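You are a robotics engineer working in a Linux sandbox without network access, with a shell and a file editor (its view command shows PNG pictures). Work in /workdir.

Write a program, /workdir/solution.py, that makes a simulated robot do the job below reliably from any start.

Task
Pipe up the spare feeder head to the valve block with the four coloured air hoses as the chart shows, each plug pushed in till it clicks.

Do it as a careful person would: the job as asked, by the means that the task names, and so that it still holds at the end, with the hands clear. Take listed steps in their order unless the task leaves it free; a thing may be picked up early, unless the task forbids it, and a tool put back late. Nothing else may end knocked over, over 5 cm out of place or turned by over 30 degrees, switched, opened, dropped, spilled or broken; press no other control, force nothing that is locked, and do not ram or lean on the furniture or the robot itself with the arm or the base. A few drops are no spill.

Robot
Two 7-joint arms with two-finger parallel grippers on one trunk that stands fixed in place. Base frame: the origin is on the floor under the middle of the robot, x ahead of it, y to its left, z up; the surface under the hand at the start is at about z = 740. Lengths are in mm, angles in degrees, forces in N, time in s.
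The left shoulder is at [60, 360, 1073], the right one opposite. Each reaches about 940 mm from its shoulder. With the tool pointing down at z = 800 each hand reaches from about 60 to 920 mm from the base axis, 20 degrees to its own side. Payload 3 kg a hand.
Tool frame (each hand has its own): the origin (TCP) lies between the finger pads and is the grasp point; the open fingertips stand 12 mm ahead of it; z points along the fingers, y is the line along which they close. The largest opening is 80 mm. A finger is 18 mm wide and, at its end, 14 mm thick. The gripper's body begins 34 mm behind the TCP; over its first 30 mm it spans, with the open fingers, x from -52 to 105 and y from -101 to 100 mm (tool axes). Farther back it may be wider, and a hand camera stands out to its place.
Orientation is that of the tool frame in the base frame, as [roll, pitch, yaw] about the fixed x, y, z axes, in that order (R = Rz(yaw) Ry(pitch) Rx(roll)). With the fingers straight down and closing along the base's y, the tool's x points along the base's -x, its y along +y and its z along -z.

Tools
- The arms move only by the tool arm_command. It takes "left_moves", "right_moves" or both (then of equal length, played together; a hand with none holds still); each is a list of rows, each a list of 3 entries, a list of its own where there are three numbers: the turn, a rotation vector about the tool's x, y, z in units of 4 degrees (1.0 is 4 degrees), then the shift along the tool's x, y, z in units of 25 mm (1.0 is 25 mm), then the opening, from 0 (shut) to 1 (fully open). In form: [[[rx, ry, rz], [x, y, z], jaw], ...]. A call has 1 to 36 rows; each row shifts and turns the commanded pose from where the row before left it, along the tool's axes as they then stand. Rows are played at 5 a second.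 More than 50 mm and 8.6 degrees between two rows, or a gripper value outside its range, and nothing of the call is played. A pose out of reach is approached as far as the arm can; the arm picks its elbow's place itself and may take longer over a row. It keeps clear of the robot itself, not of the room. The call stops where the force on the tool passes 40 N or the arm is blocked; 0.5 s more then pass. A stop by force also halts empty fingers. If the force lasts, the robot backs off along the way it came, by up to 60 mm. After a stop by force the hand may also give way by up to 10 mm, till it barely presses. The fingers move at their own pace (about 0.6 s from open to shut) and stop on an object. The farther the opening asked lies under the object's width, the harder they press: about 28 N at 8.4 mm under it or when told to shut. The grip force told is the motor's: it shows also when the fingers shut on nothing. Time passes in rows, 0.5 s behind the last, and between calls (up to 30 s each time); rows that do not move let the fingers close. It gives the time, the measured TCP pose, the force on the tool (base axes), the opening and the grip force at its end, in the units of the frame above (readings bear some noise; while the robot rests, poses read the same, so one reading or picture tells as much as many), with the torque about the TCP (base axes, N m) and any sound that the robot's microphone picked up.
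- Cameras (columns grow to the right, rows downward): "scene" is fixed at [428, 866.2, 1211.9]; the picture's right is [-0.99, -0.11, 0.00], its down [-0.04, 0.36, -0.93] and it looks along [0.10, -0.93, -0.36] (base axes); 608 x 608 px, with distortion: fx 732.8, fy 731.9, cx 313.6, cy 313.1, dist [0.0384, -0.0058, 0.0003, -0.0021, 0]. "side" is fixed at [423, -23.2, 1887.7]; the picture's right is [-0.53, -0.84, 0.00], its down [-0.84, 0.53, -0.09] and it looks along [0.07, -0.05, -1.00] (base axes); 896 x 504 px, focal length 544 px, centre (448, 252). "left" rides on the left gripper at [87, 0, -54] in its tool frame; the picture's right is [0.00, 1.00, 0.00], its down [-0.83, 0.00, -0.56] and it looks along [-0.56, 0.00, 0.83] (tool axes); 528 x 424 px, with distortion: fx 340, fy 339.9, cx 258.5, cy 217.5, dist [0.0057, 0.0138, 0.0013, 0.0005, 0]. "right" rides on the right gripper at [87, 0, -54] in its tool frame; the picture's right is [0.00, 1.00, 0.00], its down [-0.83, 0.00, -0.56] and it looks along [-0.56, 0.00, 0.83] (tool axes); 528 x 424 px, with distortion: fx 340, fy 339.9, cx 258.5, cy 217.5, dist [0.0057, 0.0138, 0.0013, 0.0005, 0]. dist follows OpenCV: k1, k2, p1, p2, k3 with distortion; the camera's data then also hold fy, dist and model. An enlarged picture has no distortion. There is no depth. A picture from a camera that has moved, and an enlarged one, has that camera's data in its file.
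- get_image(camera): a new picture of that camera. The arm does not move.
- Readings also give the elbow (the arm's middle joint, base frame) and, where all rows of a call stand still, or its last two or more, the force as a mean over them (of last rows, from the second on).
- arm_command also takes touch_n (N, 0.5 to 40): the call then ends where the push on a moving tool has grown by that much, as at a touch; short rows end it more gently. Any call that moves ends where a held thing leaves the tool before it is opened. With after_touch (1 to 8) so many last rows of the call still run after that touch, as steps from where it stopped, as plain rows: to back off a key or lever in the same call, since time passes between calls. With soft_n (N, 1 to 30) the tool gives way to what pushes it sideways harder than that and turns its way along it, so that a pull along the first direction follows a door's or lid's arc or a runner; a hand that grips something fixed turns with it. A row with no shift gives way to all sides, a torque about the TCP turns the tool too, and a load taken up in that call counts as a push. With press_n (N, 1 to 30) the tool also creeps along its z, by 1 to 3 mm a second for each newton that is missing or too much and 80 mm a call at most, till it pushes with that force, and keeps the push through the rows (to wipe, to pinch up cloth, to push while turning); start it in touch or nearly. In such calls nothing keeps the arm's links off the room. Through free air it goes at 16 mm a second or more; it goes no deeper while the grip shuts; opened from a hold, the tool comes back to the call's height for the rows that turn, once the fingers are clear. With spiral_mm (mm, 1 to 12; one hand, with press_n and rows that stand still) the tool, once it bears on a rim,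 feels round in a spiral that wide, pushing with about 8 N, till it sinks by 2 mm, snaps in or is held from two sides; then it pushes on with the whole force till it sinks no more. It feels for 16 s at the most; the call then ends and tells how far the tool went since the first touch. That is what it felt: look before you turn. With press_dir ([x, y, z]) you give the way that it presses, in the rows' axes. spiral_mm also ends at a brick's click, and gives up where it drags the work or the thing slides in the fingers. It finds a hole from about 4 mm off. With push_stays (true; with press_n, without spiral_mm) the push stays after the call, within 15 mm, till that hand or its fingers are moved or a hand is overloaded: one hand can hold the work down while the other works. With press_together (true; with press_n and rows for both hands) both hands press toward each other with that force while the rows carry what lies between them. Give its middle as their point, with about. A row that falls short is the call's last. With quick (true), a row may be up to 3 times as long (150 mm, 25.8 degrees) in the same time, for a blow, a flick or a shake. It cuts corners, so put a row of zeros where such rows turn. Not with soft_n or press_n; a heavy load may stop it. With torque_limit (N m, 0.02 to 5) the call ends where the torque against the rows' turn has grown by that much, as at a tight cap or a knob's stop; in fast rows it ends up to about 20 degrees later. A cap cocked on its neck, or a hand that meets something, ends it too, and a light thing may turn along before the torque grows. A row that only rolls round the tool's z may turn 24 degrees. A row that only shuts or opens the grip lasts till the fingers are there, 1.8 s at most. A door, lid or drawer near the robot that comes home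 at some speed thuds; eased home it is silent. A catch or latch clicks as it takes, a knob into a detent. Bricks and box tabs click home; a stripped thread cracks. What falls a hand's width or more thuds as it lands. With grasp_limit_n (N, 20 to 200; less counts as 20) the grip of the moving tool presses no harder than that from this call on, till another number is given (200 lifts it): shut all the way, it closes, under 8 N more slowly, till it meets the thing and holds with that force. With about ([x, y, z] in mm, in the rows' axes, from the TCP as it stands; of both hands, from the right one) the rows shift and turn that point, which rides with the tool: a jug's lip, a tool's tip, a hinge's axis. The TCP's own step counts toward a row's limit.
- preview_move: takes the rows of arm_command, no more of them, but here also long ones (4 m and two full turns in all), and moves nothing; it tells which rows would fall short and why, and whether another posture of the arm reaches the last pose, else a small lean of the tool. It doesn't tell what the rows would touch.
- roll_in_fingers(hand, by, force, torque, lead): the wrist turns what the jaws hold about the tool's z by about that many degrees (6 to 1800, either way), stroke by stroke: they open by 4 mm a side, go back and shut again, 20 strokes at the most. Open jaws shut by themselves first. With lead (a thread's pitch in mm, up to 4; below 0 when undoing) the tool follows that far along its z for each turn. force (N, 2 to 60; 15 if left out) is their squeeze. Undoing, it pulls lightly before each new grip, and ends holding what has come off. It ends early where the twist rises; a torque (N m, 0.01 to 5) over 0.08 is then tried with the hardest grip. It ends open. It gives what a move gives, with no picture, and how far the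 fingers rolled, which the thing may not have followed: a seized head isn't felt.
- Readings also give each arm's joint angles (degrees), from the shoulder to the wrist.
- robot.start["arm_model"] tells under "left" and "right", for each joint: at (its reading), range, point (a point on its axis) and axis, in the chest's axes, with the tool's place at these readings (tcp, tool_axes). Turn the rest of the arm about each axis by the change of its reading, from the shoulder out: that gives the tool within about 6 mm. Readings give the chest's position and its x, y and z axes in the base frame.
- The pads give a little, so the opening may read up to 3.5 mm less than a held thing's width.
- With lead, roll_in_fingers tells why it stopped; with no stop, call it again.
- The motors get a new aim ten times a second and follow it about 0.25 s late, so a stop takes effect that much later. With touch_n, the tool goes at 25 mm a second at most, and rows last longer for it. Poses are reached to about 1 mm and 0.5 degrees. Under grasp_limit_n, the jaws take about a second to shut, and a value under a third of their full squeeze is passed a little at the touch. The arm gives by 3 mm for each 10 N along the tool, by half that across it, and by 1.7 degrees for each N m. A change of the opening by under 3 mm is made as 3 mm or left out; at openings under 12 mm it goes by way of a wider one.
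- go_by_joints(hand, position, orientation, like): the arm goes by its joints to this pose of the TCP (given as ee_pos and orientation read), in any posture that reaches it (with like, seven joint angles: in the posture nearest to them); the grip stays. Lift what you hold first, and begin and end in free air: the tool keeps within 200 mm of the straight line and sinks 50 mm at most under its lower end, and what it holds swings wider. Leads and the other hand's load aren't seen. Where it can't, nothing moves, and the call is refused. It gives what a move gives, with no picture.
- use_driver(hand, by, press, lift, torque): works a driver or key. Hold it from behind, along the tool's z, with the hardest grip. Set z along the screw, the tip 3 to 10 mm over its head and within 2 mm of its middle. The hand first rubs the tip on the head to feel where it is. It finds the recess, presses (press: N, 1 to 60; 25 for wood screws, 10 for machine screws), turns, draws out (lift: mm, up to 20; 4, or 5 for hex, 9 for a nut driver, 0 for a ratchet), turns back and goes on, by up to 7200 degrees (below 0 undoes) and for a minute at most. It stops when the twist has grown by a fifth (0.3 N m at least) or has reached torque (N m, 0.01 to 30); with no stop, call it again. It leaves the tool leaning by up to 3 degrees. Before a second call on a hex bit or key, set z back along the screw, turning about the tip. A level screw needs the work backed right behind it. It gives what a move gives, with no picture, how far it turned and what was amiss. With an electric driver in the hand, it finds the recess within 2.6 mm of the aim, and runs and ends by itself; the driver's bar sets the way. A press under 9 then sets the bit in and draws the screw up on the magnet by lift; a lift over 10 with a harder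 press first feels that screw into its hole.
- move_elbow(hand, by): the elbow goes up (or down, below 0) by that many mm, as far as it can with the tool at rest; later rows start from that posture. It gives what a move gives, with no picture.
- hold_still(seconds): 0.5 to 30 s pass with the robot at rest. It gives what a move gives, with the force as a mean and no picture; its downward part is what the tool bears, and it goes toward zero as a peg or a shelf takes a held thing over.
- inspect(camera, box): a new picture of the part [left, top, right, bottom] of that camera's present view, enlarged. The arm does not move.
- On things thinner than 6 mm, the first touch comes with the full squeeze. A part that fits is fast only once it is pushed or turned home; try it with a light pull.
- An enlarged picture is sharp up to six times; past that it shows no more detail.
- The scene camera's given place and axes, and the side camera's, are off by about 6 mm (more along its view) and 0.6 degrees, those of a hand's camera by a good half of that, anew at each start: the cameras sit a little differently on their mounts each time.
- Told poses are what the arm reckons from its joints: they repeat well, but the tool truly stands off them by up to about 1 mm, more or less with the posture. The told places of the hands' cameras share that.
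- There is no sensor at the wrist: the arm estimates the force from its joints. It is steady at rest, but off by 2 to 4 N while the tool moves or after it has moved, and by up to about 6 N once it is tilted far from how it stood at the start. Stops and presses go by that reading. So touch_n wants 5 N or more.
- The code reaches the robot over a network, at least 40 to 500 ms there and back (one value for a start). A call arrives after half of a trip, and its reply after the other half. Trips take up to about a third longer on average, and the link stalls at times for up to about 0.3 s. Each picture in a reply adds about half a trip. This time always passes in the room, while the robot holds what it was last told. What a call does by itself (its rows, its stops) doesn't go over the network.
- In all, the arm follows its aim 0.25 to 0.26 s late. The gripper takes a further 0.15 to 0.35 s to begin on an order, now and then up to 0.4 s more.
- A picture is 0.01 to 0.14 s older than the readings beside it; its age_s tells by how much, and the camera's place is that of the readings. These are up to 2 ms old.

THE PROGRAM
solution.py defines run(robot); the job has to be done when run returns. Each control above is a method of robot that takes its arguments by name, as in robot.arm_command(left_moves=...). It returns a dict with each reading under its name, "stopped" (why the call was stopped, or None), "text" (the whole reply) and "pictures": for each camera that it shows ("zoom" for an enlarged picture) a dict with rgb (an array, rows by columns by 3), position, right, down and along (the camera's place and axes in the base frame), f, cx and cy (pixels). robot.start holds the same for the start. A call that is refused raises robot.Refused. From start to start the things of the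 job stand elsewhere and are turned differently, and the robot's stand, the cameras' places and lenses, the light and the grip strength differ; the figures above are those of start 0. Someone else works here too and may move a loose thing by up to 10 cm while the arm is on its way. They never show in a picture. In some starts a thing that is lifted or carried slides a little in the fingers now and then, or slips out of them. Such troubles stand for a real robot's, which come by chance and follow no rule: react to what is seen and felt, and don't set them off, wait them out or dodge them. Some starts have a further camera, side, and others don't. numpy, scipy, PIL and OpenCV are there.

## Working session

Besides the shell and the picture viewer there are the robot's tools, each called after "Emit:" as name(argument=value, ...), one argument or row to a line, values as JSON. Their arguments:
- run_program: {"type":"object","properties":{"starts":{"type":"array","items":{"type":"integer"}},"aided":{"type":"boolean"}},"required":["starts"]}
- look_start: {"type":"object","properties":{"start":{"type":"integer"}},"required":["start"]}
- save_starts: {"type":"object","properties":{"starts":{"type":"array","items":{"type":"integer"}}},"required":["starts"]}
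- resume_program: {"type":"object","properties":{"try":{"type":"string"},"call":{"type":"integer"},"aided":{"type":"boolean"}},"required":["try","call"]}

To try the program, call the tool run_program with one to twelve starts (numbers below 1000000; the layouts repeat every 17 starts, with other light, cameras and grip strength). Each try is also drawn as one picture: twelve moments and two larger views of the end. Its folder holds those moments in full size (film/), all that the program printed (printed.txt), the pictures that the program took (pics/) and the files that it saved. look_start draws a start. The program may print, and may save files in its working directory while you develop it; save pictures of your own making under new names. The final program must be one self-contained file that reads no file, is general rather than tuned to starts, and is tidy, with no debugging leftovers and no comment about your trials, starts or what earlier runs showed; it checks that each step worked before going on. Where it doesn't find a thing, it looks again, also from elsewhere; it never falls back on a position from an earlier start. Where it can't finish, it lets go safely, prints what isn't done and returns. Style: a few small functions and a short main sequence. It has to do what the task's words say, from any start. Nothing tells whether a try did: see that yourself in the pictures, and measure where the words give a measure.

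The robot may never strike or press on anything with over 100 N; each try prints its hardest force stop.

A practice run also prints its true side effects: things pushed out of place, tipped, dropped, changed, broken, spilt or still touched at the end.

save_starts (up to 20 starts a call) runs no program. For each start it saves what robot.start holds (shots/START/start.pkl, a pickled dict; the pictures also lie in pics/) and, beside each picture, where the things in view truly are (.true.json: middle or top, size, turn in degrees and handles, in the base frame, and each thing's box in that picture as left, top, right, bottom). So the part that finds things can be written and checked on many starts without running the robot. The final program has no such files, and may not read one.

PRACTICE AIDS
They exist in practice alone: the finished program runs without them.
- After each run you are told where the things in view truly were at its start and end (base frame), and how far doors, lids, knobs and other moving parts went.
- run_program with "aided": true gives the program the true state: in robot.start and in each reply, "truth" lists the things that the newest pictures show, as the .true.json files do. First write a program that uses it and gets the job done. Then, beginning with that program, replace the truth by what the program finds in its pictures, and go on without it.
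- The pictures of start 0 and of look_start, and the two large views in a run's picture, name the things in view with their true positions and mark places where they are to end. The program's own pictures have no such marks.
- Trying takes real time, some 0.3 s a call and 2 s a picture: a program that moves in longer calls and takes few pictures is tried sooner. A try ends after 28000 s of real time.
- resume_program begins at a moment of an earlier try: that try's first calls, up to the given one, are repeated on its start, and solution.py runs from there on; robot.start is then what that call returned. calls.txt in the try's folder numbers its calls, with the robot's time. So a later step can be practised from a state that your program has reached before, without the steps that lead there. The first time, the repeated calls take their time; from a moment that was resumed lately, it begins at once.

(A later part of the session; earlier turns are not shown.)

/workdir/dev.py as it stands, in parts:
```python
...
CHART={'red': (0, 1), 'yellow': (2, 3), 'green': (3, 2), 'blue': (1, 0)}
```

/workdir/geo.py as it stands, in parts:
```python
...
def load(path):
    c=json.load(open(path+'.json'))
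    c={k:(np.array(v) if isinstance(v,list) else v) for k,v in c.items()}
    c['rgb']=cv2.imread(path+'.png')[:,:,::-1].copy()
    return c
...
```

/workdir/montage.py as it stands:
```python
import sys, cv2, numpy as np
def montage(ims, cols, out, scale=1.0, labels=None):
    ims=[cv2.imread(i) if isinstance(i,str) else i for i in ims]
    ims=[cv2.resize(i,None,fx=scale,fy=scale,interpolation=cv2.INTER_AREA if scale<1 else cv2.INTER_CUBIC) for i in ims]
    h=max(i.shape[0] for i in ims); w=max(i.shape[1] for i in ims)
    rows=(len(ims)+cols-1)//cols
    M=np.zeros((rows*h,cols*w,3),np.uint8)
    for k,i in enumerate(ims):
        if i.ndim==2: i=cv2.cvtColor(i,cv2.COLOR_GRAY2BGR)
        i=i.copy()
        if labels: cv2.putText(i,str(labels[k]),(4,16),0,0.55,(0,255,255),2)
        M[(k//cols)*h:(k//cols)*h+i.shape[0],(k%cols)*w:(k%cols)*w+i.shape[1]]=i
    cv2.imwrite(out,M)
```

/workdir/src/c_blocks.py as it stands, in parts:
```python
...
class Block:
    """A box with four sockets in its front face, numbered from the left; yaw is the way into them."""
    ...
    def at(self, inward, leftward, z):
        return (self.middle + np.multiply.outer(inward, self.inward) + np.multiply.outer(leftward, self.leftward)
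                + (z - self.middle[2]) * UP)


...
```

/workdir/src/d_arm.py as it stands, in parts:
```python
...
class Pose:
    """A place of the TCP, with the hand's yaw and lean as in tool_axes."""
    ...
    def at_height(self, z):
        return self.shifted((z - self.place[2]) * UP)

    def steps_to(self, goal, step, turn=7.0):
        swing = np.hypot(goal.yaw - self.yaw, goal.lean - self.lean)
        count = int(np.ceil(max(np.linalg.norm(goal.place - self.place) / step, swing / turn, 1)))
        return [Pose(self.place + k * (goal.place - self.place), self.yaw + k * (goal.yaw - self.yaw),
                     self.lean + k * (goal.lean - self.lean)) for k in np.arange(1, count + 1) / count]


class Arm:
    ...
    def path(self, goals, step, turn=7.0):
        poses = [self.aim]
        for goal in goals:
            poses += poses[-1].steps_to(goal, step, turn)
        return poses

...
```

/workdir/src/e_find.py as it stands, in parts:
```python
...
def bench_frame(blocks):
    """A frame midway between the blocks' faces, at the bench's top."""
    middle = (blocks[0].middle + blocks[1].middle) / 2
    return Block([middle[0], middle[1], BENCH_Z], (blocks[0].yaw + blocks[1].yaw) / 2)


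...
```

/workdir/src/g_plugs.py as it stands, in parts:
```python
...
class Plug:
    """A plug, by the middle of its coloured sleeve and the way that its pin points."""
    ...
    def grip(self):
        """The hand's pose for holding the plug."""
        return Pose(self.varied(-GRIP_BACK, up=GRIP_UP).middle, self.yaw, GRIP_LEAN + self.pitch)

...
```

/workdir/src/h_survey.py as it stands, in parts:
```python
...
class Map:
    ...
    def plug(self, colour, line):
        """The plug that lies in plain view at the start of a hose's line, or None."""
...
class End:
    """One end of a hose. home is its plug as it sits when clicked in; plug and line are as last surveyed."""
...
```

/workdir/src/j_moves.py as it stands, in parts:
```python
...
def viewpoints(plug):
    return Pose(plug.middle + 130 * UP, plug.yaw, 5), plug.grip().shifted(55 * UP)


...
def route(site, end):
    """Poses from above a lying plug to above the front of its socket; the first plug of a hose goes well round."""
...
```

```bash
cd /workdir && sed -n 230,243p runs/019_start7/log.txt | cut -c1-420; echo; sed -n 143,155p runs/019_start14/log.txt | cut -c1-420; echo; grep -n -B8 -m1 TROUBLE runs/019_start8/log.txt | cut -c1-420
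```

```text
# 205 290.3 r 4  [519.7, -19.8, 815.0] [-180.0, 20.2, 178.0] F [0.0, -2.1, 0.4] o 13.9 J [45, 43, 1, 95, 150, -32, -108] 
# 206 get_image right
# 207 inspect right
   held [0.5 1.4] 0.29
      truth-est [ 2.3  0.1 -0. ] yaw 0 tilt 90
# 208 292.4 r 5  [520.3, -19.9, 797.9] [-179.9, 18.6, 178.1] F [0.4, -1.6, 0.2] o 13.9 J [43, 46, 3, 93, 150, -32, -109] 
# 209 296.7 r 5 {'press_n': 30, 'spiral_mm': 4} [539.1, -19.4, 798.6] [180.0, 18.2, 178.5] F [-2.2, -0.5, 1.0] o 13.9 J [42, 48, 0, 87, 156, -34, -117] ['right hand out of reach, approached as far as the arm can: row 5 (row 5: joint 5, 6 at its end (1 is at the shoulder); short by 0.0 mm and 0.0 degrees)', 'the right tool went since the first touch: [10.2, -0.3, 0.3]', 'heard: snap', 'stopped in row 5 (right hand): i
   spiral True [ 1.1 -1.2  1. ] [-9.3  0.7  1.7]
# 210 297.6 r 1  [539.1, -19.4, 798.6] [180.0, 18.2, 178.5] F [-1.3, -0.5, 0.4] o 13.9 J [42, 48, 0, 87, 156, -34, -117] 
# 211 299.0 r 2  [539.2, -19.5, 798.6] [180.0, 18.2, 178.5] F [-0.9, -0.5, 0.6] o 24.9 J [42, 48, 0, 87, 156, -34, -117] 
# 212 300.2 r 4  [532.4, -20.5, 816.8] [179.8, 18.7, 178.4] F [1.3, -1.3, 0.2] o 24.9 J [47, 45, -6, 90, 163, -33, -122] ['right hand out of reach, approached as far as the arm can: row 3 (row 3: joint 5, 6 at its end (1 is at the shoulder); short by 11.0 mm and 1.0 degrees)']
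# 213 302.1 r 6  [532.5, -20.7, 816.8] [179.8, 18.7, 178.4] F [1.2, -1.4, 0.2] o 24.9 J [47, 45, -6, 90, 163, -33, -122] 
# 214 304.1 r 8  [526.7, -20.3, 828.6] [179.4, 18.9, 178.6] F [0.7, -0.2, -0.4] o 24.9 J [47, 43, -5, 92, 163, -33, -122] ['right hand out of reach, approached as far as the arm can: row 3 (row 3: joint 5, 6 at its end (1 is at the shoulder); short by 8.0 mm and 1.0 degrees)']
TROUBLE the right hand did not arrive (out of reach)

      truth-est [ 0.6 -1.   0.4] yaw 1 tilt 89
# 134 183.9 l 2  [427.4, 240.3, 776.7] [180.0, 20.0, -174.0] F [1.3, 0.5, 2.4] o 25.1 J [73, 36, -56, 160, -45, -28, 77] 
# 135 186.1 l 6 {'touch_n': 10} [427.7, 239.5, 757.6] [-179.9, 20.0, -174.0] F [1.4, 1.4, 3.1] o 25.2 J [71, 41, -53, 158, -42, -31, 77] ["stopped in row 6 (left hand): the force on the tool changed by as much as was asked; the commanded pose now lies on the row's line, as far along as the tool got"]
# 136 187.6 l 2  [427.7, 239.5, 757.6] [-179.8, 20.0, -174.0] F [2.3, 1.3, 4.1] o 14.0 J [71, 41, -53, 158, -42, -31, 77] 
# 137 193.2 l 25 {'touch_n': 10} [334.5, 210.3, 781.6] [-179.9, 20.0, -173.5] F [1.7, 0.8, 0.7] o 13.9 J [96, 34, -61, 173, -31, -29, 79] 
# 138 194.8 l 5 {'touch_n': 10} [334.8, 209.7, 757.4] [-179.8, 20.0, -173.4] F [1.1, 1.8, 4.9] o 13.9 J [87, 38, -49, 171, -22, -33, 74] 
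# 139 196.7 l 2  [334.8, 209.9, 757.6] [-179.8, 20.0, -173.5] F [0.8, 1.1, 0.8] o 24.9 J [87, 38, -49, 171, -22, -33, 74] 
# 140 198.8 l 4  [321.3, 208.0, 794.2] [-179.8, 20.1, -173.5] F [1.6, 0.6, 0.3] o 24.9 J [41, 17, 10, 174, 44, -29, 16] 
# 141 200.5 l 3  [320.4, 207.8, 908.5] [179.8, 20.4, -173.7] F [-0.3, 0.8, 0.9] o 24.9 J [44, -5, 9, 157, 136, -24, -80] 
# 142 202.2 l 9  [346.4, 226.9, 945.3] [-179.9, 11.7, -173.8] F [1.2, 0.3, 0.1] o 80.0 J [44, -6, -10, 145, 164, -33, -128] ['left hand out of reach, approached as far as the arm can: row 2 (row 2: joint 5, 6 at its end (1 is at the shoulder); short by 26.0 mm and 5.0 degrees)']
# 143 204.0 l 6  [346.4, 226.9, 945.3] [-179.9, 11.7, -173.8] F [1.1, 0.2, 0.2] o 80.0 J [44, -6, -10, 145, 164, -33, -128] 
# 144 204.9 l 27  [346.3, 226.9, 945.3] [-179.9, 11.7, -173.8] F [1.2, 0.2, 0.2] o 80.0 J [44, -6, -10, 145, 164, -33, -128] ['left hand out of reach, approached as far as the arm can: row 1 (row 1: joint 5, 6 at its end (1 is at the shoulder); short by 9.0 mm and 2.0 degrees)']
TROUBLE the left hand did not arrive (out of reach)

313-# 255 388.6 r 6 {'touch_n': 10} [412.7, -419.6, 755.2] [-179.7, 20.0, -168.9] F [1.6, 0.8, -1.4] o 25.1 J [128, -34, -141, 165, 19, -33, -50] ['head pan, tilt: [-15.5, 52.7]']
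314-# 256 390.1 r 2  [412.7, -419.6, 755.3] [-179.7, 20.0, -168.9] F [1.6, 0.8, -1.3] o 13.6 J [128, -34, -141, 165, 19, -33, -50] ['head pan, tilt: [-15.5, 52.7]']
315-# 257 394.0 r 28  [462.8, -225.7, 824.9] [179.9, 20.0, 176.1] F [1.3, -1.4, -2.2] o 13.6 J [164, -29, -128, 146, 84, -33, -56] ['right hand out of reach, approached as far as the arm can: row 16 (row 16: joint 1, 6 at its end (1 is at the shoulder); short by 9.0 mm and 1.0 degrees)', 'head pan, tilt: [-15.5, 52.7]']
316-# 258 395.9 r 6  [462.7, -225.4, 825.1] [179.9, 20.1, 176.1] F [1.1, -1.2, -1.8] o 13.6 J [164, -29, -128, 146, 84, -33, -56] ['head pan, tilt: [-15.5, 52.7]']
317-# 259 397.0 r 22  [470.1, -221.6, 826.2] [179.3, 19.7, 175.5] F [0.8, -0.6, -1.2] o 13.6 J [164, -29, -128, 144, 86, -32, -59] ['right hand out of reach, approached as far as the arm can: row 2 (row 2: joint 1, 6 at its end (1 is at the shoulder); short by 11.0 mm and 1.0 degrees)', 'head pan, tilt: [-15.5, 52.7]']
318-# 260 397.9 r 36  [470.5, -219.3, 827.3] [179.0, 19.8, 175.1] F [0.4, -1.2, -1.2] o 13.6 J [164, -29, -128, 144, 87, -33, -58] ['right hand out of reach, approached as far as the arm can: row 1 (row 1: joint 1, 6 at its end (1 is at the shoulder); short by 12.0 mm and 1.0 degrees)', 'head pan, tilt: [-15.5, 52.7]']
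319-# 261 399.8 r 6  [470.5, -219.4, 827.2] [179.0, 19.8, 175.0] F [0.5, -1.3, -1.3] o 13.6 J [164, -29, -128, 144, 87, -33, -58] ['head pan, tilt: [-15.5, 52.7]']
320-# 262 405.9 r 27  [413.6, -419.1, 761.5] [179.9, 19.9, -169.1] F [0.9, -0.8, -1.3] o 13.6 J [124, -34, -136, 165, 25, -32, -55] ['head pan, tilt: [-15.5, 52.7]']
321:TROUBLE the right hand did not arrive (out of reach)
```

```bash
cd /workdir && ls shots | head -3; python3 -c "
import pickle,json
s=pickle.load(open('shots/0/start.pkl','rb')) if __import__('os').path.exists('shots/0/start.pkl') else pickle.load(open('shots/1/start.pkl','rb'))
print(json.dumps(s['arm_model']['left'],default=lambda a:a.tolist()))
print([k for k in s])
"; python3 - <<'E'
import json,glob
f=sorted(glob.glob('/workdir/shots/1/pics/*scene*.true.json'))[0]
for t in json.load(open(f)) if isinstance(json.load(open(f)),list) else json.load(open(f))['things']:
    if 'plug' not in t['name']: print(t)
E
```

```text
0
1
10
{"at": [6.72, 7.06, 4.47, 110.65, -0.59, 62.3, 11.45], "range": [[-164.0, 164.0], [-99.0, 99.0], [-164.0, 164.0], [6.0, 174.0], [-164.0, 164.0], [-33.0, 179.0], [-209.0, 119.0]], "point": [[60.0, 360.0, 0.0], [60.0, 360.0, 0.0], [98.5, 355.5, 313.6], [178.9, 339.5, 303.5], [549.9, 265.3, 198.2], [549.9, 265.3, 198.2], [636.2, 247.8, 91.2]], "axis": [[0.0, 0.0, -1.0], [0.1171, 0.9931, 0.0], [-0.122, 0.0144, -0.9924], [0.1935, 0.9811, -0.0096], [-0.8679, 0.1757, 0.4646], [0.1982, 0.9802, -0.0005], [-0.0002, 0.0005, 1.0]], "slides": [false, false, false, false, false, false, false], "tcp": [636.2, 247.8, -8.8], "tool_axes": [[-1.0, -0.0004, -0.0002], [-0.0004, 1.0, -0.0005], [0.0002, -0.0005, -1.0]]}
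['stopped', 'text', 'time', 'left_ee_pos', 'left_orientation', 'left_contact_force', 'left_wrist_torque', 'left_opening', 'left_finger_force', 'left_joint angles', 'left_elbow', 'right_ee_pos', 'right_orientation', 'right_contact_force', 'right_wrist_torque', 'right_opening', 'right_finger_force', 'right_joint angles', 'right_elbow', 'chest position', 'chest axes', 'pictures', 'arm_model']
{'name': 'red air hose', 'centre': [378.0, -35.0, 743.0], 'corners': [[319.0, -57.0, 742.0], [436.0, -116.0, 747.0], [477.0, -37.0, 747.0], [356.0, 27.0, 742.0]], 'top_z': 747.0, 'box': [262, 375, 364, 433]}
{'name': 'blue air hose', 'centre': [288.0, 437.0, 743.0], 'corners': [[225.0, 432.0, 742.0], [346.0, 355.0, 747.0], [388.0, 434.0, 747.0], [249.0, 494.0, 742.0]], 'top_z': 747.0, 'box': [143, 246, 224, 278]}
{'name': 'yellow air hose', 'centre': [305.0, 257.0, 743.0], 'corners': [[236.0, 253.0, 742.0], [367.0, 178.0, 747.0], [405.0, 259.0, 747.0], [271.0, 310.0, 743.0]], 'top_z': 747.0, 'box': [168, 289, 260, 328]}
{'name': 'green air hose', 'centre': [382.0, -312.0, 743.0], 'corners': [[318.0, -313.0, 742.0], [349.0, -373.0, 742.0], [482.0, -301.0, 747.0], [433.0, -226.0, 747.0]], 'top_z': 747.0, 'box': [347, 483, 464, 614]}
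{'name': 'hose chart', 'centre': [802.0, 13.0, 913.0], 'size': [420.0, 193.0, 345.0], 'yaw': -97.0, 'tilt': 0, 'foot_top_z': [740.0, 1085.0], 'box': [417, 119, 627, 414]}
```

View /workdir/start0/pics/000_scene.png

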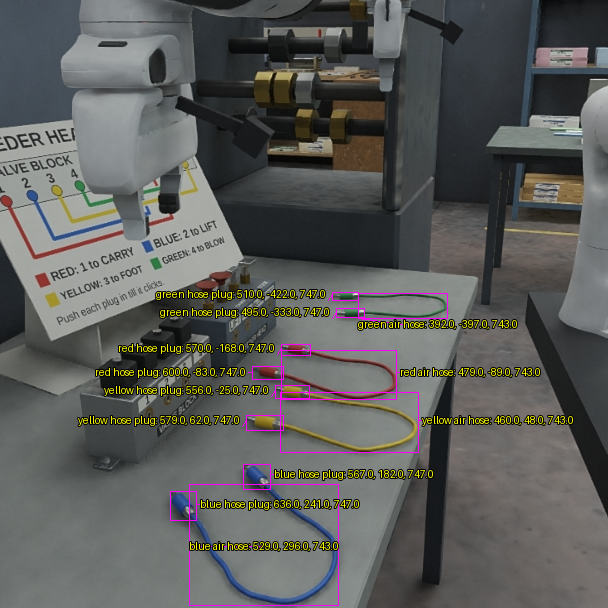

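```bash
cd /workdir && sed -n 212,230p runs/019_start7/log.txt | cut -c1-200; python3 - <<'E'
import re,glob,numpy as np
rows=[]
for f in sorted(glob.glob('/workdir/runs/01[89]_start*/log.txt')):
    J=[]
    for l in open(f):
        m=re.match(r'# \d+ [\d.]+ (l|r) .*J (\[[-\d, ]+\])',l)
        if m: J.append(eval(m.group(2)))
        if l.startswith('TROUBLE') and 'arrive' in l: break
    J=np.array(J); print(f.split('/')[-2], J.min(0), J.max(0))
E
```

```text
# 192 inspect right
   socket red -0.6 1.0
   socket yellow 0.0 1.0
SURVEY 6 done 3
# 193 272.3 l 7  [365.3, 362.8, 1108.8] [-179.9, -10.0, 178.4] F [0.1, -2.0, -0.4] o 80.0 J [38, -47, -31, 147, -19, 86, 19] 
CONNECT yellow 1 right [-176.1   11.1] 79
# 195 276.1 r 15  [379.9, -106.1, 877.6] [-179.7, 5.2, -103.1] F [-0.2, -1.0, 0.6] o 80.0 J [26, -2, 13, 157, 10, 21, -47] 
# 196 get_image right
# 197 inspect right
# 198 278.3 r 5  [378.8, -112.5, 810.8] [-179.8, 20.0, -103.3] F [0.4, -1.5, -0.5] o 80.0 J [13, 14, 32, 151, 89, 3, -122] 
# 199 get_image right
# 200 inspect right
   lying [ 2.9  1.3 -0. ] -5 0.6 0.17
      truth-est [ 1.9 -0.4  0.5] yaw 0 tilt 90
# 201 280.8 r 2  [376.8, -109.4, 777.1] [-179.7, 20.1, -108.1] F [0.0, -1.7, 0.0] o 24.9 J [21, 22, 23, 142, 118, 1, -149] 
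# 202 282.6 r 6 {'touch_n': 10} [376.9, -109.6, 755.3] [-179.7, 20.1, -108.1] F [-0.4, -0.9, 1.3] o 24.9 J [27, 26, 16, 140, 125, 4, -156] 
# 203 284.1 r 2  [377.0, -109.6, 755.4] [-179.7, 20.1, -108.1] F [-0.3, -0.9, 1.3] o 13.9 J [27, 26, 16, 140, 125, 4, -156] 
# 204 288.9 r 20  [519.0, -19.8, 825.1] [-180.0, 20.2, 178.0] F [-0.3, -1.5, -0.4] o 13.9 J [45, 42, 1, 95, 150, -33, -109] 
# 205 290.3 r 4  [519.7, -19.8, 815.0] [-180.0, 20.2, 178.0] F [0.0, -2.1, 0.4] o 13.9 J [45, 43, 1, 95, 150, -32, -108] 
018_start0 [ -21  -42 -100   78  -69  -25  -94] [121  66  40 159  78 105 119]
018_start10 [ -34  -39 -136   79  -68  -32 -130] [120  63  39 157  70 101 113]
018_start15 [ -45  -43 -133   83  -65  -22  -42] [163  54  89 159  14 108 119]
018_start16 [-36 -42 -67  84 -65 -21 -32] [ 98  62  49 155  42  99 119]
018_start2 [-129  -60 -118   60  -69  -13  -94] [122  63 152 157 101 103 119]
018_start5 [-22 -22 -60  77 -68 -14 -68] [ 89  59  42 155  62 101 119]
019_start1 [ -82  -68 -145   88  -55  -21  -92] [156  83 122 174 127 101  84]
019_start11 [-30 -32 -51  74 -66 -24 -60] [ 77  64  40 162  28  99  96]
019_start12 [-50 -57 -78  45 -56 -27 -84] [ 91  73  91 161  52 106  86]
019_start13 [-18 -22 -46  36 -65 -21 -71] [ 62  77  31 155  33 120  97]
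019_start14 [ -37  -37 -146   90  -90  -33 -128] [152  78  49 174 164 100 110]
019_start15 [-45 -42 -55  54 -63 -23 -70] [ 78  72  89 159  40 103  95]
019_start3 [-58 -41 -55  45 -66  -8 -68] [ 76  73  75 156  55 104 107]
019_start4 [ -26  -34  -48   40  -70  -16 -111] [ 71  77  39 155  95 108 102]
019_start6 [  -8  -66 -147   88 -124  -29 -116] [160  84  40 168 102 108 117]
019_start7 [ -32  -47 -145   48  -69  -34 -156] [141  73  91 173 163 100  98]
019_start8 [ -98  -66 -145   39  -98  -33  -84] [164  76 124 171 125 103 103]
019_start9 [-15 -25 -45  33 -66  -5 -48] [ 59  83  37 155  30 113  97]
```

```bash
cd /workdir && cat > kin.py <<'E'
import pickle,re,glob,numpy as np
from scipy.spatial.transform import Rotation as R
S=pickle.load(open('/workdir/shots/0/start.pkl','rb'))
class K:
    def __init__(s,h):
        m=S['arm_model'][h]; s.at=np.radians(m['at']); s.p=np.array(m['point'])+[0,0,1073.1]; s.a=np.array(m['axis']); s.tcp=np.array(m['tcp'])+[0,0,1073.1]; s.ax=np.array(m['tool_axes']).T
        s.lim=np.radians(m['range'])
    def fk(s,q):
        Rm=np.eye(3); t=np.zeros(3); P=[];A=[]
        rs=R.from_rotvec(s.a*(q-s.at)[:,None]).as_matrix()
        for i in range(7):
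            P.append(Rm@s.p[i]+t); A.append(Rm@s.a[i])
            t=Rm@(s.p[i]-rs[i]@s.p[i])+t; Rm=Rm@rs[i]
        p=Rm@s.tcp+t; P=np.array(P);A=np.array(A)
        return p,Rm@s.ax,np.r_[np.cross(A,p-P).T/1000,A.T],P
    def step(s,q,p,ax,w=None,pull=0,q0=None,it=3):
        for _ in range(it):
            pp,aa,J,_P=s.fk(q)
            e=np.r_[(p-pp)/1000,R.from_matrix(ax@aa.T).as_rotvec()]
            W=np.ones(7) if w is None else w.copy()
            for _ in range(3):
                Jp=(J*W).T@np.linalg.inv((J*W)@J.T+1e-5*np.eye(6))
                d=Jp@e
                if pull: z=pull*(q0-q)*(W>0); d+=z-Jp@(J@z)
                bad=((q+d<s.lim[:,0])|(q+d>s.lim[:,1]))&(W>0)
                if not bad.any(): break
                W=W*(~bad)
            q=np.clip(q+d,*s.lim.T)
        return q
    def line(s,q,p1,a1,n=None,**k):
        p0,a0,_,_=s.fk(q); rv=R.from_matrix(a1@a0.T).as_rotvec()
        n=n or int(max(np.linalg.norm(p1-p0)/10,np.linalg.norm(rv)/0.04,2))
        for i in range(1,n+1): q=s.step(q,p0+(p1-p0)*i/n,R.from_rotvec(rv*i/n).as_matrix()@a0,**k)
        return q
KS={'l':K('left'),'r':K('right')}
def moves(f):
    last={}
    for l in open(f):
        m=re.match(r'# (\d+) [\d.]+ (l|r) (\d+) (.*?)(\[[-\d., ]+\]) (\[[-\d., ]+\]) F .*J (\[[-\d, ]+\])',l)
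        if m:
            h=m.group(2); cur=(np.array(eval(m.group(5))),R.from_euler('xyz',eval(m.group(6)),degrees=True).as_matrix(),np.array(eval(m.group(7))))
            if h in last and 'hand' not in m.group(4): yield int(m.group(1)),h,int(m.group(3)),last[h],cur
            last[h]=cur
if __name__=='__main__':
    np.set_printoptions(precision=0,suppress=True,linewidth=200)
    for n,h,rows,a,b in moves('/workdir/runs/019_start7/log.txt'):
        if 150<n<205 and np.abs(a[2]-b[2]).max()>8:
            k=KS[h]; q=k.line(np.radians(a[2]),b[0],b[1])
            print(n,h,rows,a[2],'->',b[2],np.degrees(q)-b[2],k.fk(np.radians(b[2]))[0]-b[0])
E
python3 kin.py
```

```text
151 r 6 [  2 -15   1 126   2  93   4] -> [  1 -10   4 160   1  30  16] [ 0.  0.  0. -0.  0.  0.  0.] [-2. -4. -1.]
152 r 6 [  1 -10   4 160   1  30  16] -> [  2  16   2 157  -4   7  20] [ 0. -0. -0.  0. -1. -0.  1.] [ 3. -1.  0.]
155 r 15 [  3  21   1 156  -5   3  21] -> [  3  11   1 166  -5   3  21] [ 0.  0.  0. -0. -0. -0.  0.] [-2. -2.  1.]
158 r 4 [  5  18   0 164  -5  -2  21] -> [  2   8   3 167  -4   6  20] [-0. -0. -0. -0.  0. -0.  0.] [-8.  3. -4.]
159 r 3 [  2   8   3 167  -4   6  20] -> [  1 -20   5 168   3  32  15] [ 0.  0.  0. -0.  0. -0.  0.] [-3. -2. -2.]
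160 r 8 [  1 -20   5 168   3  32  15] -> [  2 -15   1 127   2  93   4] [-1. -0. -0. -0. -0.  0. -0.] [-1.  6. -3.]
161 l 9 [ 36 -46 -30 146 -18  86  18] -> [ 53  -2 -24 112  11  92  26] [ 1.  1. -1.  0. -0. -0. -0.] [-2. -1.  6.]
166 r 7 [  2 -15   1 127   2  93   4] -> [-13 -31 -21 140 -16  79 -24] [ 0.  0.  0. -0.  0. -0. -0.] [-3. -2. -2.]
168 l 9 [ 53  -2 -24 112  11  92  26] -> [ 66  10 -17 141   1  25  31] [-3.  0.  3. -0. -1.  0.  1.] [-1.  1.  0.]
171 l 5 [ 66  10 -17 141   1  25  31] -> [ 83  24 -33 147 -14  -4  50] [-0.  0.  0. -0.  1. -0.  0.] [1. 1. 0.]
177 l 27 [ 78  34 -27 144 -13 -11  51] -> [ 72  65 -21  60   2  47  61] [-2. -0.  2. -0. -3.  0.  1.] [-8. -4. -3.]
182 l 5 [ 75  67 -25  62  -1  41  66] -> [ 68  73 -21  48   2  51  61] [ 0.  0. -0. -0. -0.  0.  0.] [3. 2. 1.]
187 l 14 [ 72  58 -22  59   0  54  60] -> [ 51  -2 -22 113  11  91  26] [ 5.  0. -5. -0. -0.  0. -0.] [-1. -2.  0.]
188 r 9 [-13 -31 -21 140 -16  79 -24] -> [  1 -15   1 127   2  93   4] [ 1. -0. -0. -0. -0.  0. -0.] [-1. -1. -3.]
193 l 7 [ 51  -2 -22 113  11  91  26] -> [ 38 -47 -31 147 -19  86  19] [-4.  2.  3. -0.  2. -1. -2.] [-2. -0. -1.]
195 r 15 [  1 -15   1 127   2  93   4] -> [ 26  -2  13 157  10  21 -47] [-0. -0.  0.  0. -0. -0. -0.] [1. 2. 0.]
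198 r 5 [ 26  -2  13 157  10  21 -47] -> [  13   14   32  151   89    3 -122] [ 2.  0. -2. -0.  0.  1. -0.] [-1.  1.  2.]
201 r 2 [  13   14   32  151   89    3 -122] -> [  21   22   23  142  118    1 -149] [-1.  1.  1.  0.  1. -0. -1.] [5. 1. 4.]
204 r 20 [  27   26   16  140  125    4 -156] -> [  45   42    1   95  150  -33 -109] [ 5.  0. -7. -1. 10.  1. -8.] [-2. -0. -0.]
```

```bash
cd /workdir && cat src/g_plugs.py src/f_chart.py src/c_blocks.py src/b_view.py; cat dev.py mk.py; nproc
```

```text
# ---------------------------------------------------------------- plugs and hoses

class Plug:
    """A plug, by the middle of its coloured sleeve and the way that its pin points."""

    def __init__(self, colour, middle, yaw, pitch=0.0):
        self.colour, self.middle, self.yaw, self.pitch = colour, np.array(middle, float), float(yaw), float(pitch)
        self.axis, self.side = heading(yaw, pitch), heading(yaw + 90)
        self.top = np.cross(self.axis, self.side)

    def varied(self, along=0.0, aside=0.0, up=0.0, yaw=0.0, pitch=0.0):
        middle = self.middle + along * self.axis + aside * self.side + up * self.top
        return Plug(self.colour, middle, self.yaw + yaw, self.pitch + pitch)

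    def local(self, points):
        return (points - self.middle) @ np.array([self.axis, self.side, self.top]).T

    def grip(self):
        """The hand's pose for holding the plug."""
        return Pose(self.varied(-GRIP_BACK, up=GRIP_UP).middle, self.yaw, GRIP_LEAN + self.pitch)

    def rim(self, along, radius):
        """Points on the upper part of a circle round the plug's axis."""
        arc = np.array([heading(angle)[:2] for angle in range(-48, 49, 8)]) @ np.array([self.top, self.side])
        return self.middle + along * self.axis + radius * arc

    def edges(self):
        """Points on the edges of the sleeve's colour as seen from behind and above: front rim, ferrule, sides."""
        line = self.middle + np.multiply.outer(np.linspace(-0.8, 0.8, 6), SLEEVE_HALF * self.axis)
        return np.r_[self.rim(SLEEVE_HALF, SLEEVE_RADIUS), self.rim(-SLEEVE_HALF, FERRULE_RADIUS),
                     line + SLEEVE_RADIUS * self.side, line - SLEEVE_RADIUS * self.side]


def edge_distance(view, colour):
    """For each pixel, how far it lies outside the patches of a colour; below zero inside."""
    mask = cv2.medianBlur(view.colour_mask(colour).astype(np.uint8), 5)
    outside, inside = (cv2.distanceTransform(part, cv2.DIST_L2, cv2.DIST_MASK_PRECISE) for part in (1 - mask, mask))
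    return ndimage.gaussian_filter(np.minimum(outside, 200) - inside, 1.5, output=float)


def fit_plug(guess, views, spread):
    """The plug near a guess that best suits some close views, and its misfit in mm."""
    distances = [edge_distance(view, guess.colour) for view in views]

    def misses(by):
        plug = guess.varied(*by)
        return np.concatenate([ndimage.map_coordinates(distance, view.project(plug.edges()).T[::-1], order=1, mode="nearest")
                               / view.scale(plug.middle) for view, distance in zip(views, distances)] + [by / spread / 2])

    fit = min((least_squares(misses, [along, 0, 0, 0, 0], loss="soft_l1", f_scale=0.3) for along in (0, 7, -7)),
              key=lambda fit: fit.cost)
    return guess.varied(*fit.x), np.percentile(np.abs(fit.fun[:-5]), 80)


def fit_held_plug(guess, view):
    """The plug between the fingers, from the rims at both ends of its sleeve; None if it does not show there."""
    tint = view.tint(guess.colour)

    def contrast(along, radius, towards_colour, lifts):
        coloured, grey = (view.sample(tint, guess.rim(along, radius + step) + lifts[:, None, None] * guess.top)
                          for step in (towards_colour, -towards_colour))
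        return coloured - grey

    lifts, rises = np.arange(-8, 6, 0.1), np.arange(-2.6, 5, 0.1)
    rear = contrast(-SLEEVE_HALF, FERRULE_RADIUS, 0.4, lifts).mean(1)
    lift = lifts[rear.argmax()] + 0.3
    front = contrast(SLEEVE_HALF, SLEEVE_RADIUS, -0.3, lift + rises)
    rise = rises[np.mean(np.sign(front) * np.sqrt(abs(front)), axis=1).argmax()]
    LOG('   held', np.array([lift, np.degrees(rise / 24.2)]), round(rear.max(), 2))
    return guess.varied(up=lift + rise / 2, pitch=np.degrees(rise / (2 * SLEEVE_HALF))) if rear.max() > 0.08 else None


def gap_at_socket(home, view):
    """How far a plug stands proud of its socket, from where its ferrule meets its sleeve; None if none is in it."""
    gaps_tried, steps = np.arange(-3, PIN_LENGTH, 0.2), np.arange(-7, 16, 0.25)
    joint = home.varied(-SLEEVE_HALF, up=FERRULE_RADIUS).middle
    coloured = view.sample(view.colour_mask(home.colour), joint + (steps - gaps_tried[:, None])[..., None] * home.axis)
    match = coloured[:, steps > 0].mean(1) - coloured[:, steps < 0].mean(1)
    LOG('   socket', home.colour, round(gaps_tried[match.argmax()], 1), round(match.max(), 2))
    return gaps_tried[match.argmax()] if match.max() > 0.6 else None

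# ---------------------------------------------------------------- the chart

def chart_dots(view):
    """The colours of the chart's row of eight dots, from the left, or None."""
    spots = []
    for colour in HUES:
        depth = ndimage.distance_transform_edt(view.colour_mask(colour))
        labels, count = ndimage.label(depth > 2.9)
        spots += [(colour, np.array(spot)) for spot in ndimage.center_of_mass(depth, labels, range(1, count + 1))]
    for (_, a), (_, b) in itertools.combinations(spots, 2):
        along = unit(b - a)
        row = [(-spot[1], colour) for colour, spot in spots if abs((spot - a) @ [along[1], -along[0]]) < 3]
        colours = [colour for _, colour in sorted(row)]
        if abs(along[1]) > 0.8 and sorted(colours[:4]) == sorted(colours[4:]) == sorted(HUES):
            return colours
    return None


def read_chart(arms, bench):
    """For each colour, the numbers of its sockets on the valve block and on the feeder head."""
    for (leftward, lean), arm in itertools.product(((0, 42), (90, 35), (-110, 35)), arms):
        pose = Pose(bench.at(-170, leftward, 1030), bench.yaw, lean)
        if arm.reaches(pose):
            arm.go(pose, rest=2)
            colours = chart_dots(arm.look())
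            arm.go(rest_pose(arm, bench))
            if colours:
                return {colour: (colours[:4].index(colour), colours[4:].index(colour)) for colour in HUES}
    raise Trouble("the chart could not be read")

# ---------------------------------------------------------------- the two blocks

class Block:
    """A box with four sockets in its front face, numbered from the left; yaw is the way into them."""

    def __init__(self, middle, yaw):
        self.middle, self.yaw = np.array(middle, float), float(yaw)
        self.inward, self.leftward = heading(yaw), heading(yaw + 90)

    def socket(self, index):
        return self.middle + (1.5 - index) * SOCKET_PITCH * self.leftward

    def local(self, points):
        """How far points lie inward and leftward of the middle."""
        return (points - self.middle) @ np.array([self.inward, self.leftward]).T

    def at(self, inward, leftward, z):
        return (self.middle + np.multiply.outer(inward, self.inward) + np.multiply.outer(leftward, self.leftward)
                + (z - self.middle[2]) * UP)


def ring_spots(view):
    """Places, at the sockets' height, of small brass blobs with a dark middle."""
    warmth = view.warmth()
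    scale = view.matrix[0, 0] / 340
    fine = ndimage.gaussian_filter(warmth, 0.7 * scale)
    blobs = ndimage.gaussian_filter(warmth, 2.5 * scale) - ndimage.gaussian_filter(warmth, 9 * scale)
    labels, _ = ndimage.label(ndimage.binary_fill_holes(blobs > 0.07))
    spots = []
    for label, box in enumerate(ndimage.find_objects(labels), 1):
        rows, cols = np.nonzero(labels[box] == label)
        rows, cols = rows + box[0].start, cols + box[1].start
        place = view.on_plane([cols.mean(), rows.mean()], SOCKET_Z * UP)[0]
        radius = RING_RADIUS * view.matrix[0, 0] / np.linalg.norm(place - view.origin)
        hollow = fine[round(rows.mean()), round(cols.mean())] < 0.85 * np.percentile(fine[rows, cols], 85)
        if hollow and 0.3 < len(rows) / (np.pi * radius ** 2) < 2.2:
            spots.append(place)
    return spots


def socket_rows(view):
    """The blocks of which a picture shows all four sockets, each with how blue its face is."""
    spots = np.array(ring_spots(view))
    found = []
    for a, b in itertools.permutations(spots, 2):
        block = Block((a + b) / 2, yaw_of(a - b) - 90)
        sockets = np.array([block.socket(i) for i in range(4)])
        misses = np.linalg.norm(sockets[:, None] - spots, axis=2).min(1)
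        if abs(block.yaw) < 70 and misses.max() < 5:
            face = view.sample(view.warmth(), ((sockets[1:] + sockets[:-1]) / 2)[None])
            found.append((block, -float(np.median(face))))
    return found


def ring_pixel(view, block, index, reach=12.0):
    """Where the picture shows the middle of a socket's ring near its expected place, or None."""
    step, half = 0.25, RING_RADIUS + 3
    offsets = np.arange(-half - reach, half + reach + step / 2, step)
    grid = block.socket(index) + offsets[None, :, None] * block.leftward + offsets[:, None, None] * UP
    patch = view.sample(view.warmth(), grid)
    radius = np.hypot(*np.meshgrid(*[np.arange(-half, half + step / 2, step)] * 2))
    ring = ndimage.gaussian_filter(((radius > 5.3) & (radius < RING_RADIUS)).astype(np.float32), 3)
    _, score, _, (col, row) = cv2.minMaxLoc(cv2.matchTemplate(patch, ring, cv2.TM_CCOEFF_NORMED))
    if score < 0.65:
        return None
    return view.project(grid[row + len(ring) // 2, col + len(ring) // 2])


# ---------------------------------------------------------------- pictures

class View:
    """A picture with its camera's geometry."""

    def __init__(self, picture, gains=1.0):
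        self.rgb = picture["rgb"].astype(np.float32) / np.float32(gains)
        self.size = np.array(self.rgb.shape[1::-1])
        self.matrix = np.array([[picture["f"], 0, picture["cx"]],
                                [0, picture.get("fy", picture["f"]), picture["cy"]], [0, 0, 1.0]])
        self.dist = np.array(picture.get("dist", np.zeros(5)), float)
        self.told = np.array(picture["position"], float), np.array([picture[k] for k in ("right", "down", "along")])
        self.origin, self.axes = self.told

    def mounted(self, error):
        """Allow for the camera's error on its mount: a shift and a turn in its own axes."""
        origin, axes = self.told
        self.origin = origin + error[:3] @ axes
        self.axes = Rotation.from_rotvec(error[3:], degrees=True).as_matrix() @ axes
        return self

    def rays(self, pixels):
        flat = cv2.undistortPoints(np.array(pixels, float).reshape(-1, 1, 2), self.matrix, self.dist)[:, 0]
        return unit(np.c_[flat, np.ones(len(flat))] @ self.axes)

    def on_plane(self, pixels, point, normal=UP):
        rays = self.rays(pixels)
        return self.origin + rays * ((point - self.origin) @ normal / (rays @ normal))[:, None]

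    def project(self, points):
        local = (np.asarray(points, float) - self.origin) @ self.axes.T
        flat = np.clip(local[..., :2] / np.maximum(local[..., 2:], 1e-3), -2, 2)
        x, y = flat[..., 0], flat[..., 1]
        k1, k2, p1, p2, _ = self.dist
        r2 = x * x + y * y
        radial = 1 + k1 * r2 + k2 * r2 * r2
        bent = np.stack([x * radial + 2 * p1 * x * y + p2 * (r2 + 2 * x * x),
                         y * radial + 2 * p2 * x * y + p1 * (r2 + 2 * y * y)], -1)
        return bent * np.diag(self.matrix)[:2] + self.matrix[:2, 2]

    def scale(self, point):
        """Pixels to a millimetre at a point."""
        return self.matrix[0, 0] / ((point - self.origin) @ self.axes[2])

    def sample(self, image, points):
        """The image's values where a grid of points appears in it; zero outside."""
        pixels = self.project(points).astype(np.float32)
        return cv2.remap(image.astype(np.float32), pixels[..., 0], pixels[..., 1], cv2.INTER_LINEAR)

    def warmth(self):
        return np.log((self.rgb[..., 0] + 8) / (self.rgb[..., 2] + 8))

    def tint(self, colour):
        """How strongly each pixel leans towards a colour; zero for greys."""
        return np.log(cv2.GaussianBlur(self.rgb, (0, 0), 1.0) + 15) @ np.cos(np.radians(HUES[colour] - np.r_[0, 120, 240]))

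    def colour_mask(self, colour):
        hue, saturation, value = cv2.split(cv2.cvtColor(cv2.blur(self.rgb, (2, 2)) / 255, cv2.COLOR_RGB2HSV))
        return (np.abs(wrap(hue - HUES[colour])) < 16) & (saturation > LEAST_SATURATION[colour]) & (value > 0.08)


def colour_cast(picture):
    """The camera's gains for red, green and blue, from the grey things that fill most of a picture."""
    rgb = picture["rgb"].reshape(-1, 3) + 1.0
    ratio = rgb / rgb.mean(1, keepdims=True)
    grey = (np.abs(ratio - np.median(ratio, 0)).max(1) < 0.08) & (rgb.mean(1) > 40)
    return np.median(ratio[grey], 0)

import glob, json, sys, os, numpy as np, cv2
from geo import load
from montage import montage
np.set_printoptions(precision=1,suppress=True,linewidth=200)
def source(): return ''.join(open(f).read() for f in sorted(glob.glob('/workdir/src/*.py')))
exec(compile(source(),'main','exec'))
def truth(s):
    T={}
    for c in ['scene','side','left','right']:
        for t in json.load(open(f'/workdir/shots/{s}/pics/000_{c}.true.json'))['things']: T[(t['name'],tuple(t['centre']))]=t
    return list(T.values())
import pickle
def saved_survey(run):
    R=glob.glob(f'/workdir/runs/{run}')[0]+'/'
    cal=pickle.load(open(R+'cal.pkl','rb')); blocks=[Block(*b) for b in cal['blocks']]; bench=bench_frame(blocks)
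    fs=[sorted(glob.glob(R+f'pics/*_{h}.png'))[-1][:-4] for h in HANDS]
    views=[View(load(f),cal['gains'][h]).mounted(cal['mounts'][h]) for h,f in enumerate(fs)]
    return Map(views,bench),bench,blocks
BGR=dict(red=(0,0,255),yellow=(0,255,255),green=(0,255,0),blue=(255,140,0))
def draw(S):
    im=np.zeros(S.places.shape,np.uint8)
    for c,b in BGR.items(): im[S.masks[c]]=b
    return im[::-1,::-1].copy()
def px(bench,p):
    i,l=bench.local(p); return int(round(BENCH_HALF-1-l)),int(round(BESIDE_BLOCKS-1-i))
SAVED=[f'015_start{s}' for s in (2,4,5,9,10,11,14,15,16)]+['016_start6','016_start13']

def LOG(*a): print(*a)
def TRUTH(p): pass
class FakeArm:
    def __init__(s,h): s.hand=h; s.side=1 if h=='left' else -1
    def reaches(s,*p): return True
CHART={'red': (0, 1), 'yellow': (2, 3), 'green': (3, 2), 'blue': (1, 0)}
import glob,sys
src=''.join(open(f).read() for f in sorted(glob.glob('/workdir/src/*.py')))
for a in sys.argv[1:]: src+='\n'+open(a).read()
open('/workdir/solution.py','w').write(src)
2
```

```bash
cd /workdir && cat > t30.py <<'E'
from dev import *
import re, kin
from types import SimpleNamespace as NS
def cases():
    for d in sorted(glob.glob('/workdir/runs/01[89]_start*')):
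        cal=pickle.load(open(d+'/cal.pkl','rb')); blocks=[Block(*b) for b in cal['blocks']]; bench=bench_frame(blocks)
        ends=[]
        for colour,ind in CHART.items():
            a,b=(End(colour,bl,i,bench) for bl,i in zip(blocks,ind)); a.mate,b.mate=b,a; ends+=[a,b]
        for l in open(d+'/log.txt'):
            m=re.match(r'CONNECT (\w+) (-?1) (\w+) \[(.*)\] (-?\d+)',l)
            if m:
                e=[e for e in ends if e.colour==m.group(1) and e.side==int(m.group(2))][0]
                il=[float(v) for v in m.group(4).split()]
                e.plug=Plug(e.colour,bench.at(*il,747.5),bench.yaw+int(m.group(5)))
                yield d.split('/')[-1],bench,e,m.group(3)
                e.in_socket=True
def sim(k,q,poses):
    Q=[q]; err=0
    for a,b in zip(poses,poses[1:]):
        for p in a.steps_to(b,25,5):
            Q.append(k.step(Q[-1],p.place,p.axes,it=2)); 
        err=max(err,np.linalg.norm(k.fk(Q[-1])[0]-b.place))
    return np.degrees(Q),err
def home_q(k,pose):
    return k.line(np.radians([0,0,0,110,0,70,0]),pose.place,pose.axes)
if __name__=='__main__':
  out=[]
  for name,bench,e,hand in cases():
    row=[]
    for h,side in (('l',1),('r',-1)):
        k=kin.KS[h]; sv=Pose(bench.at(-110,side*220,1110),bench.yaw,-25)
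        g=e.plug.grip()
        poses=[sv,*viewpoints(e.plug),g,*route(NS(bench=bench),e),e.home.grip(),e.home.grip().at_height(910),sv]
        Q,err=sim(k,home_q(k,sv),poses)
        lim=np.degrees(k.lim); mg=np.minimum(Q-lim[:,0],lim[:,1]-Q).min(0)
        row.append((mg,err,Q))
    out.append((name,e.colour,e.side,hand,e.plug.middle,e.plug.yaw,row))
  pickle.dump(out,open('t30.pkl','wb'))
E
time python3 t30.py && python3 - <<'E'
import pickle,numpy as np
np.set_printoptions(precision=0,suppress=True,linewidth=200)
out=pickle.load(open('/workdir/t30.pkl','rb'))
print(len(out))
ch=np.array([r[6][r[3]=='right'][0].min() for r in out]); best=np.array([max(x[0].min() for x in r[6]) for r in out])
print(np.sort(ch)[:50]); print(np.sort(best)[:50])
for r,b in zip(out,best):
    if b<12: print(r[:4],r[4][:2],round(r[5]),[(x[0],round(x[1])) for x in r[6]])
E
```

```text
141
[0. 0. 0. 0. 0. 0. 0. 0. 0. 0. 0. 0. 0. 0. 1. 1. 1. 1. 1. 1. 1. 1. 1. 1. 1. 1. 1. 1. 1. 1. 1. 1. 1. 1. 2. 2. 2. 3. 3. 3. 3. 4. 4. 4. 5. 5. 5. 5. 5. 5.]
[ 1.  1.  1.  1.  1.  3.  5.  6.  6.  7.  7.  8.  8. 10. 11. 11. 11. 11. 11. 11. 13. 15. 15. 15. 16. 17. 17. 18. 20. 20. 21. 21. 21. 21. 22. 22. 24. 25. 25. 25. 25. 26. 26. 26. 26. 26. 27. 27. 27.
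 27.]
('018_start0', 'green', 1, 'right') [ 494. -334.] 10 [(array([100.,   3.,  71.,   1.,  51.,  39.,  39.]), 276), (array([58., 39., 64.,  9., 98.,  8., 92.]), 0)]
('018_start2', 'red', 1, 'left') [547. 176.] -9 [(array([106.,  65., 110.,  10., 126.,  18.,  69.]), 0), (array([26., 15., 82.,  4., 58., 46., 32.]), 1160)]
('018_start2', 'blue', -1, 'left') [535. 446.] -24 [(array([111.,  48., 124.,  19.,   0.,   1.,  61.]), 376), (array([94.,  3., 40., 11., 22., 69.,  1.]), 144)]
('019_start1', 'red', 1, 'left') [497. -44.] -24 [(array([77., 60., 87.,  4., 56.,  1.,  8.]), 424), (array([110.,  34., 136.,  34., 110.,  50.,   6.]), 0)]
('019_start1', 'red', -1, 'left') [382.  77.] -74 [(array([33., 50., 35., 18., 84.,  6., 93.]), 3), (array([ 58.,  49., 114.,  36., 137.,  38.,   0.]), 0)]
('019_start1', 'yellow', -1, 'left') [387. 170.] -24 [(array([ 32.,  42.,  34.,   1., 112.,   0.,  88.]), 27), (array([105.,  57., 141.,  27.,  88.,  38.,   1.]), 0)]
('019_start1', 'blue', -1, 'left') [363. 348.] -27 [(array([18., 27., 56.,  1., 48., 21., 10.]), 98), (array([ 95.,  28., 140.,  40., 111.,  49.,   7.]), 0)]
('019_start1', 'blue', -1, 'left') [364. 348.] -27 [(array([28., 70., 32.,  1., 71., 21., 79.]), 377), (array([ 95.,  28., 141.,  40., 111.,  49.,   7.]), 0)]
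('019_start1', 'blue', -1, 'left') [386. 349.] -26 [(array([ 96.,  52., 116.,   2.,   0.,   1.,  29.]), 354), (array([ 96.,  25., 141.,  40., 111.,  48.,  11.]), 0)]
('019_start13', 'green', -1, 'right') [ 622. -163.] -65 [(array([114.,  11.,  70.,   4.,  75.,  43.,  21.]), 97), (array([126.,  47., 141.,  33., 132.,  47.,   8.]), 0)]
('019_start6', 'red', 1, 'right') [ 464. -115.] 15 [(array([108.,  58.,  95.,  16.,  55.,  41.,   1.]), 1), (array([ 91.,  49., 115.,  25.,  61.,   7.,   1.]), 5)]
('019_start6', 'red', -1, 'left') [366.  10.] -68 [(array([ 11.,  52.,  24.,  19., 128.,  15.,  83.]), 0), (array([ 45.,  56.,  84.,  22., 138.,  31.,   6.]), 33)]
('019_start6', 'yellow', -1, 'left') [363.  87.] -11 [(array([130.,  51., 115.,  15.,  70.,  42.,   5.]), 93), (array([103.,  66., 135.,  20.,  65.,  38.,   1.]), 3)]
('019_start6', 'green', 1, 'right') [ 463. -290.] -15 [(array([106.,  40., 140.,  24.,  91.,  37.,  11.]), 0), (array([90., 42., 52., 13., 56., 37.,  1.]), 88)]
('019_start6', 'blue', -1, 'left') [428. 340.] -25 [(array([ 90.,  49., 123.,   7.,   0.,   1.,  53.]), 348), (array([ 99.,  22., 139.,  29.,  98.,  43.,  11.]), 0)]
('019_start7', 'yellow', -1, 'left') [393. -12.] -19 [(array([103.,  29., 141.,  32.,  73.,  33.,   1.]), 0), (array([69., 59., 84.,  0., 63.,  1.,  4.]), 412)]
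('019_start7', 'yellow', 1, 'right') [ 379. -106.] 77 [(array([ 54.,  42., 109.,  38., 128.,  41.,   1.]), 0), (array([117.,  52., 117.,  15.,  11.,   1.,  55.]), 360)]
('019_start8', 'yellow', -1, 'right') [ 587. -167.] -16 [(array([61., 13., 30., 29.,  3., 50., 52.]), 1374), (array([88., 61., 89.,  7., 49.,  4.,  1.]), 423)]
('019_start8', 'green', 1, 'right') [ 423. -417.] 3 [(array([66., 11., 76., 20., 83., 48., 48.]), 1420), (array([ 49.,  52.,  40.,   1.,  82.,   3., 106.]), 26)]
('019_start8', 'green', -1, 'right') [ 425. -307.] -85 [(array([78., 11., 21., 15., 26., 48., 60.]), 481), (array([  0.,  68.,   1.,  12., 128.,  22.,   3.]), 1)]
real	0m10.010s
user	0m10.014s
sys	0m0.052s
```

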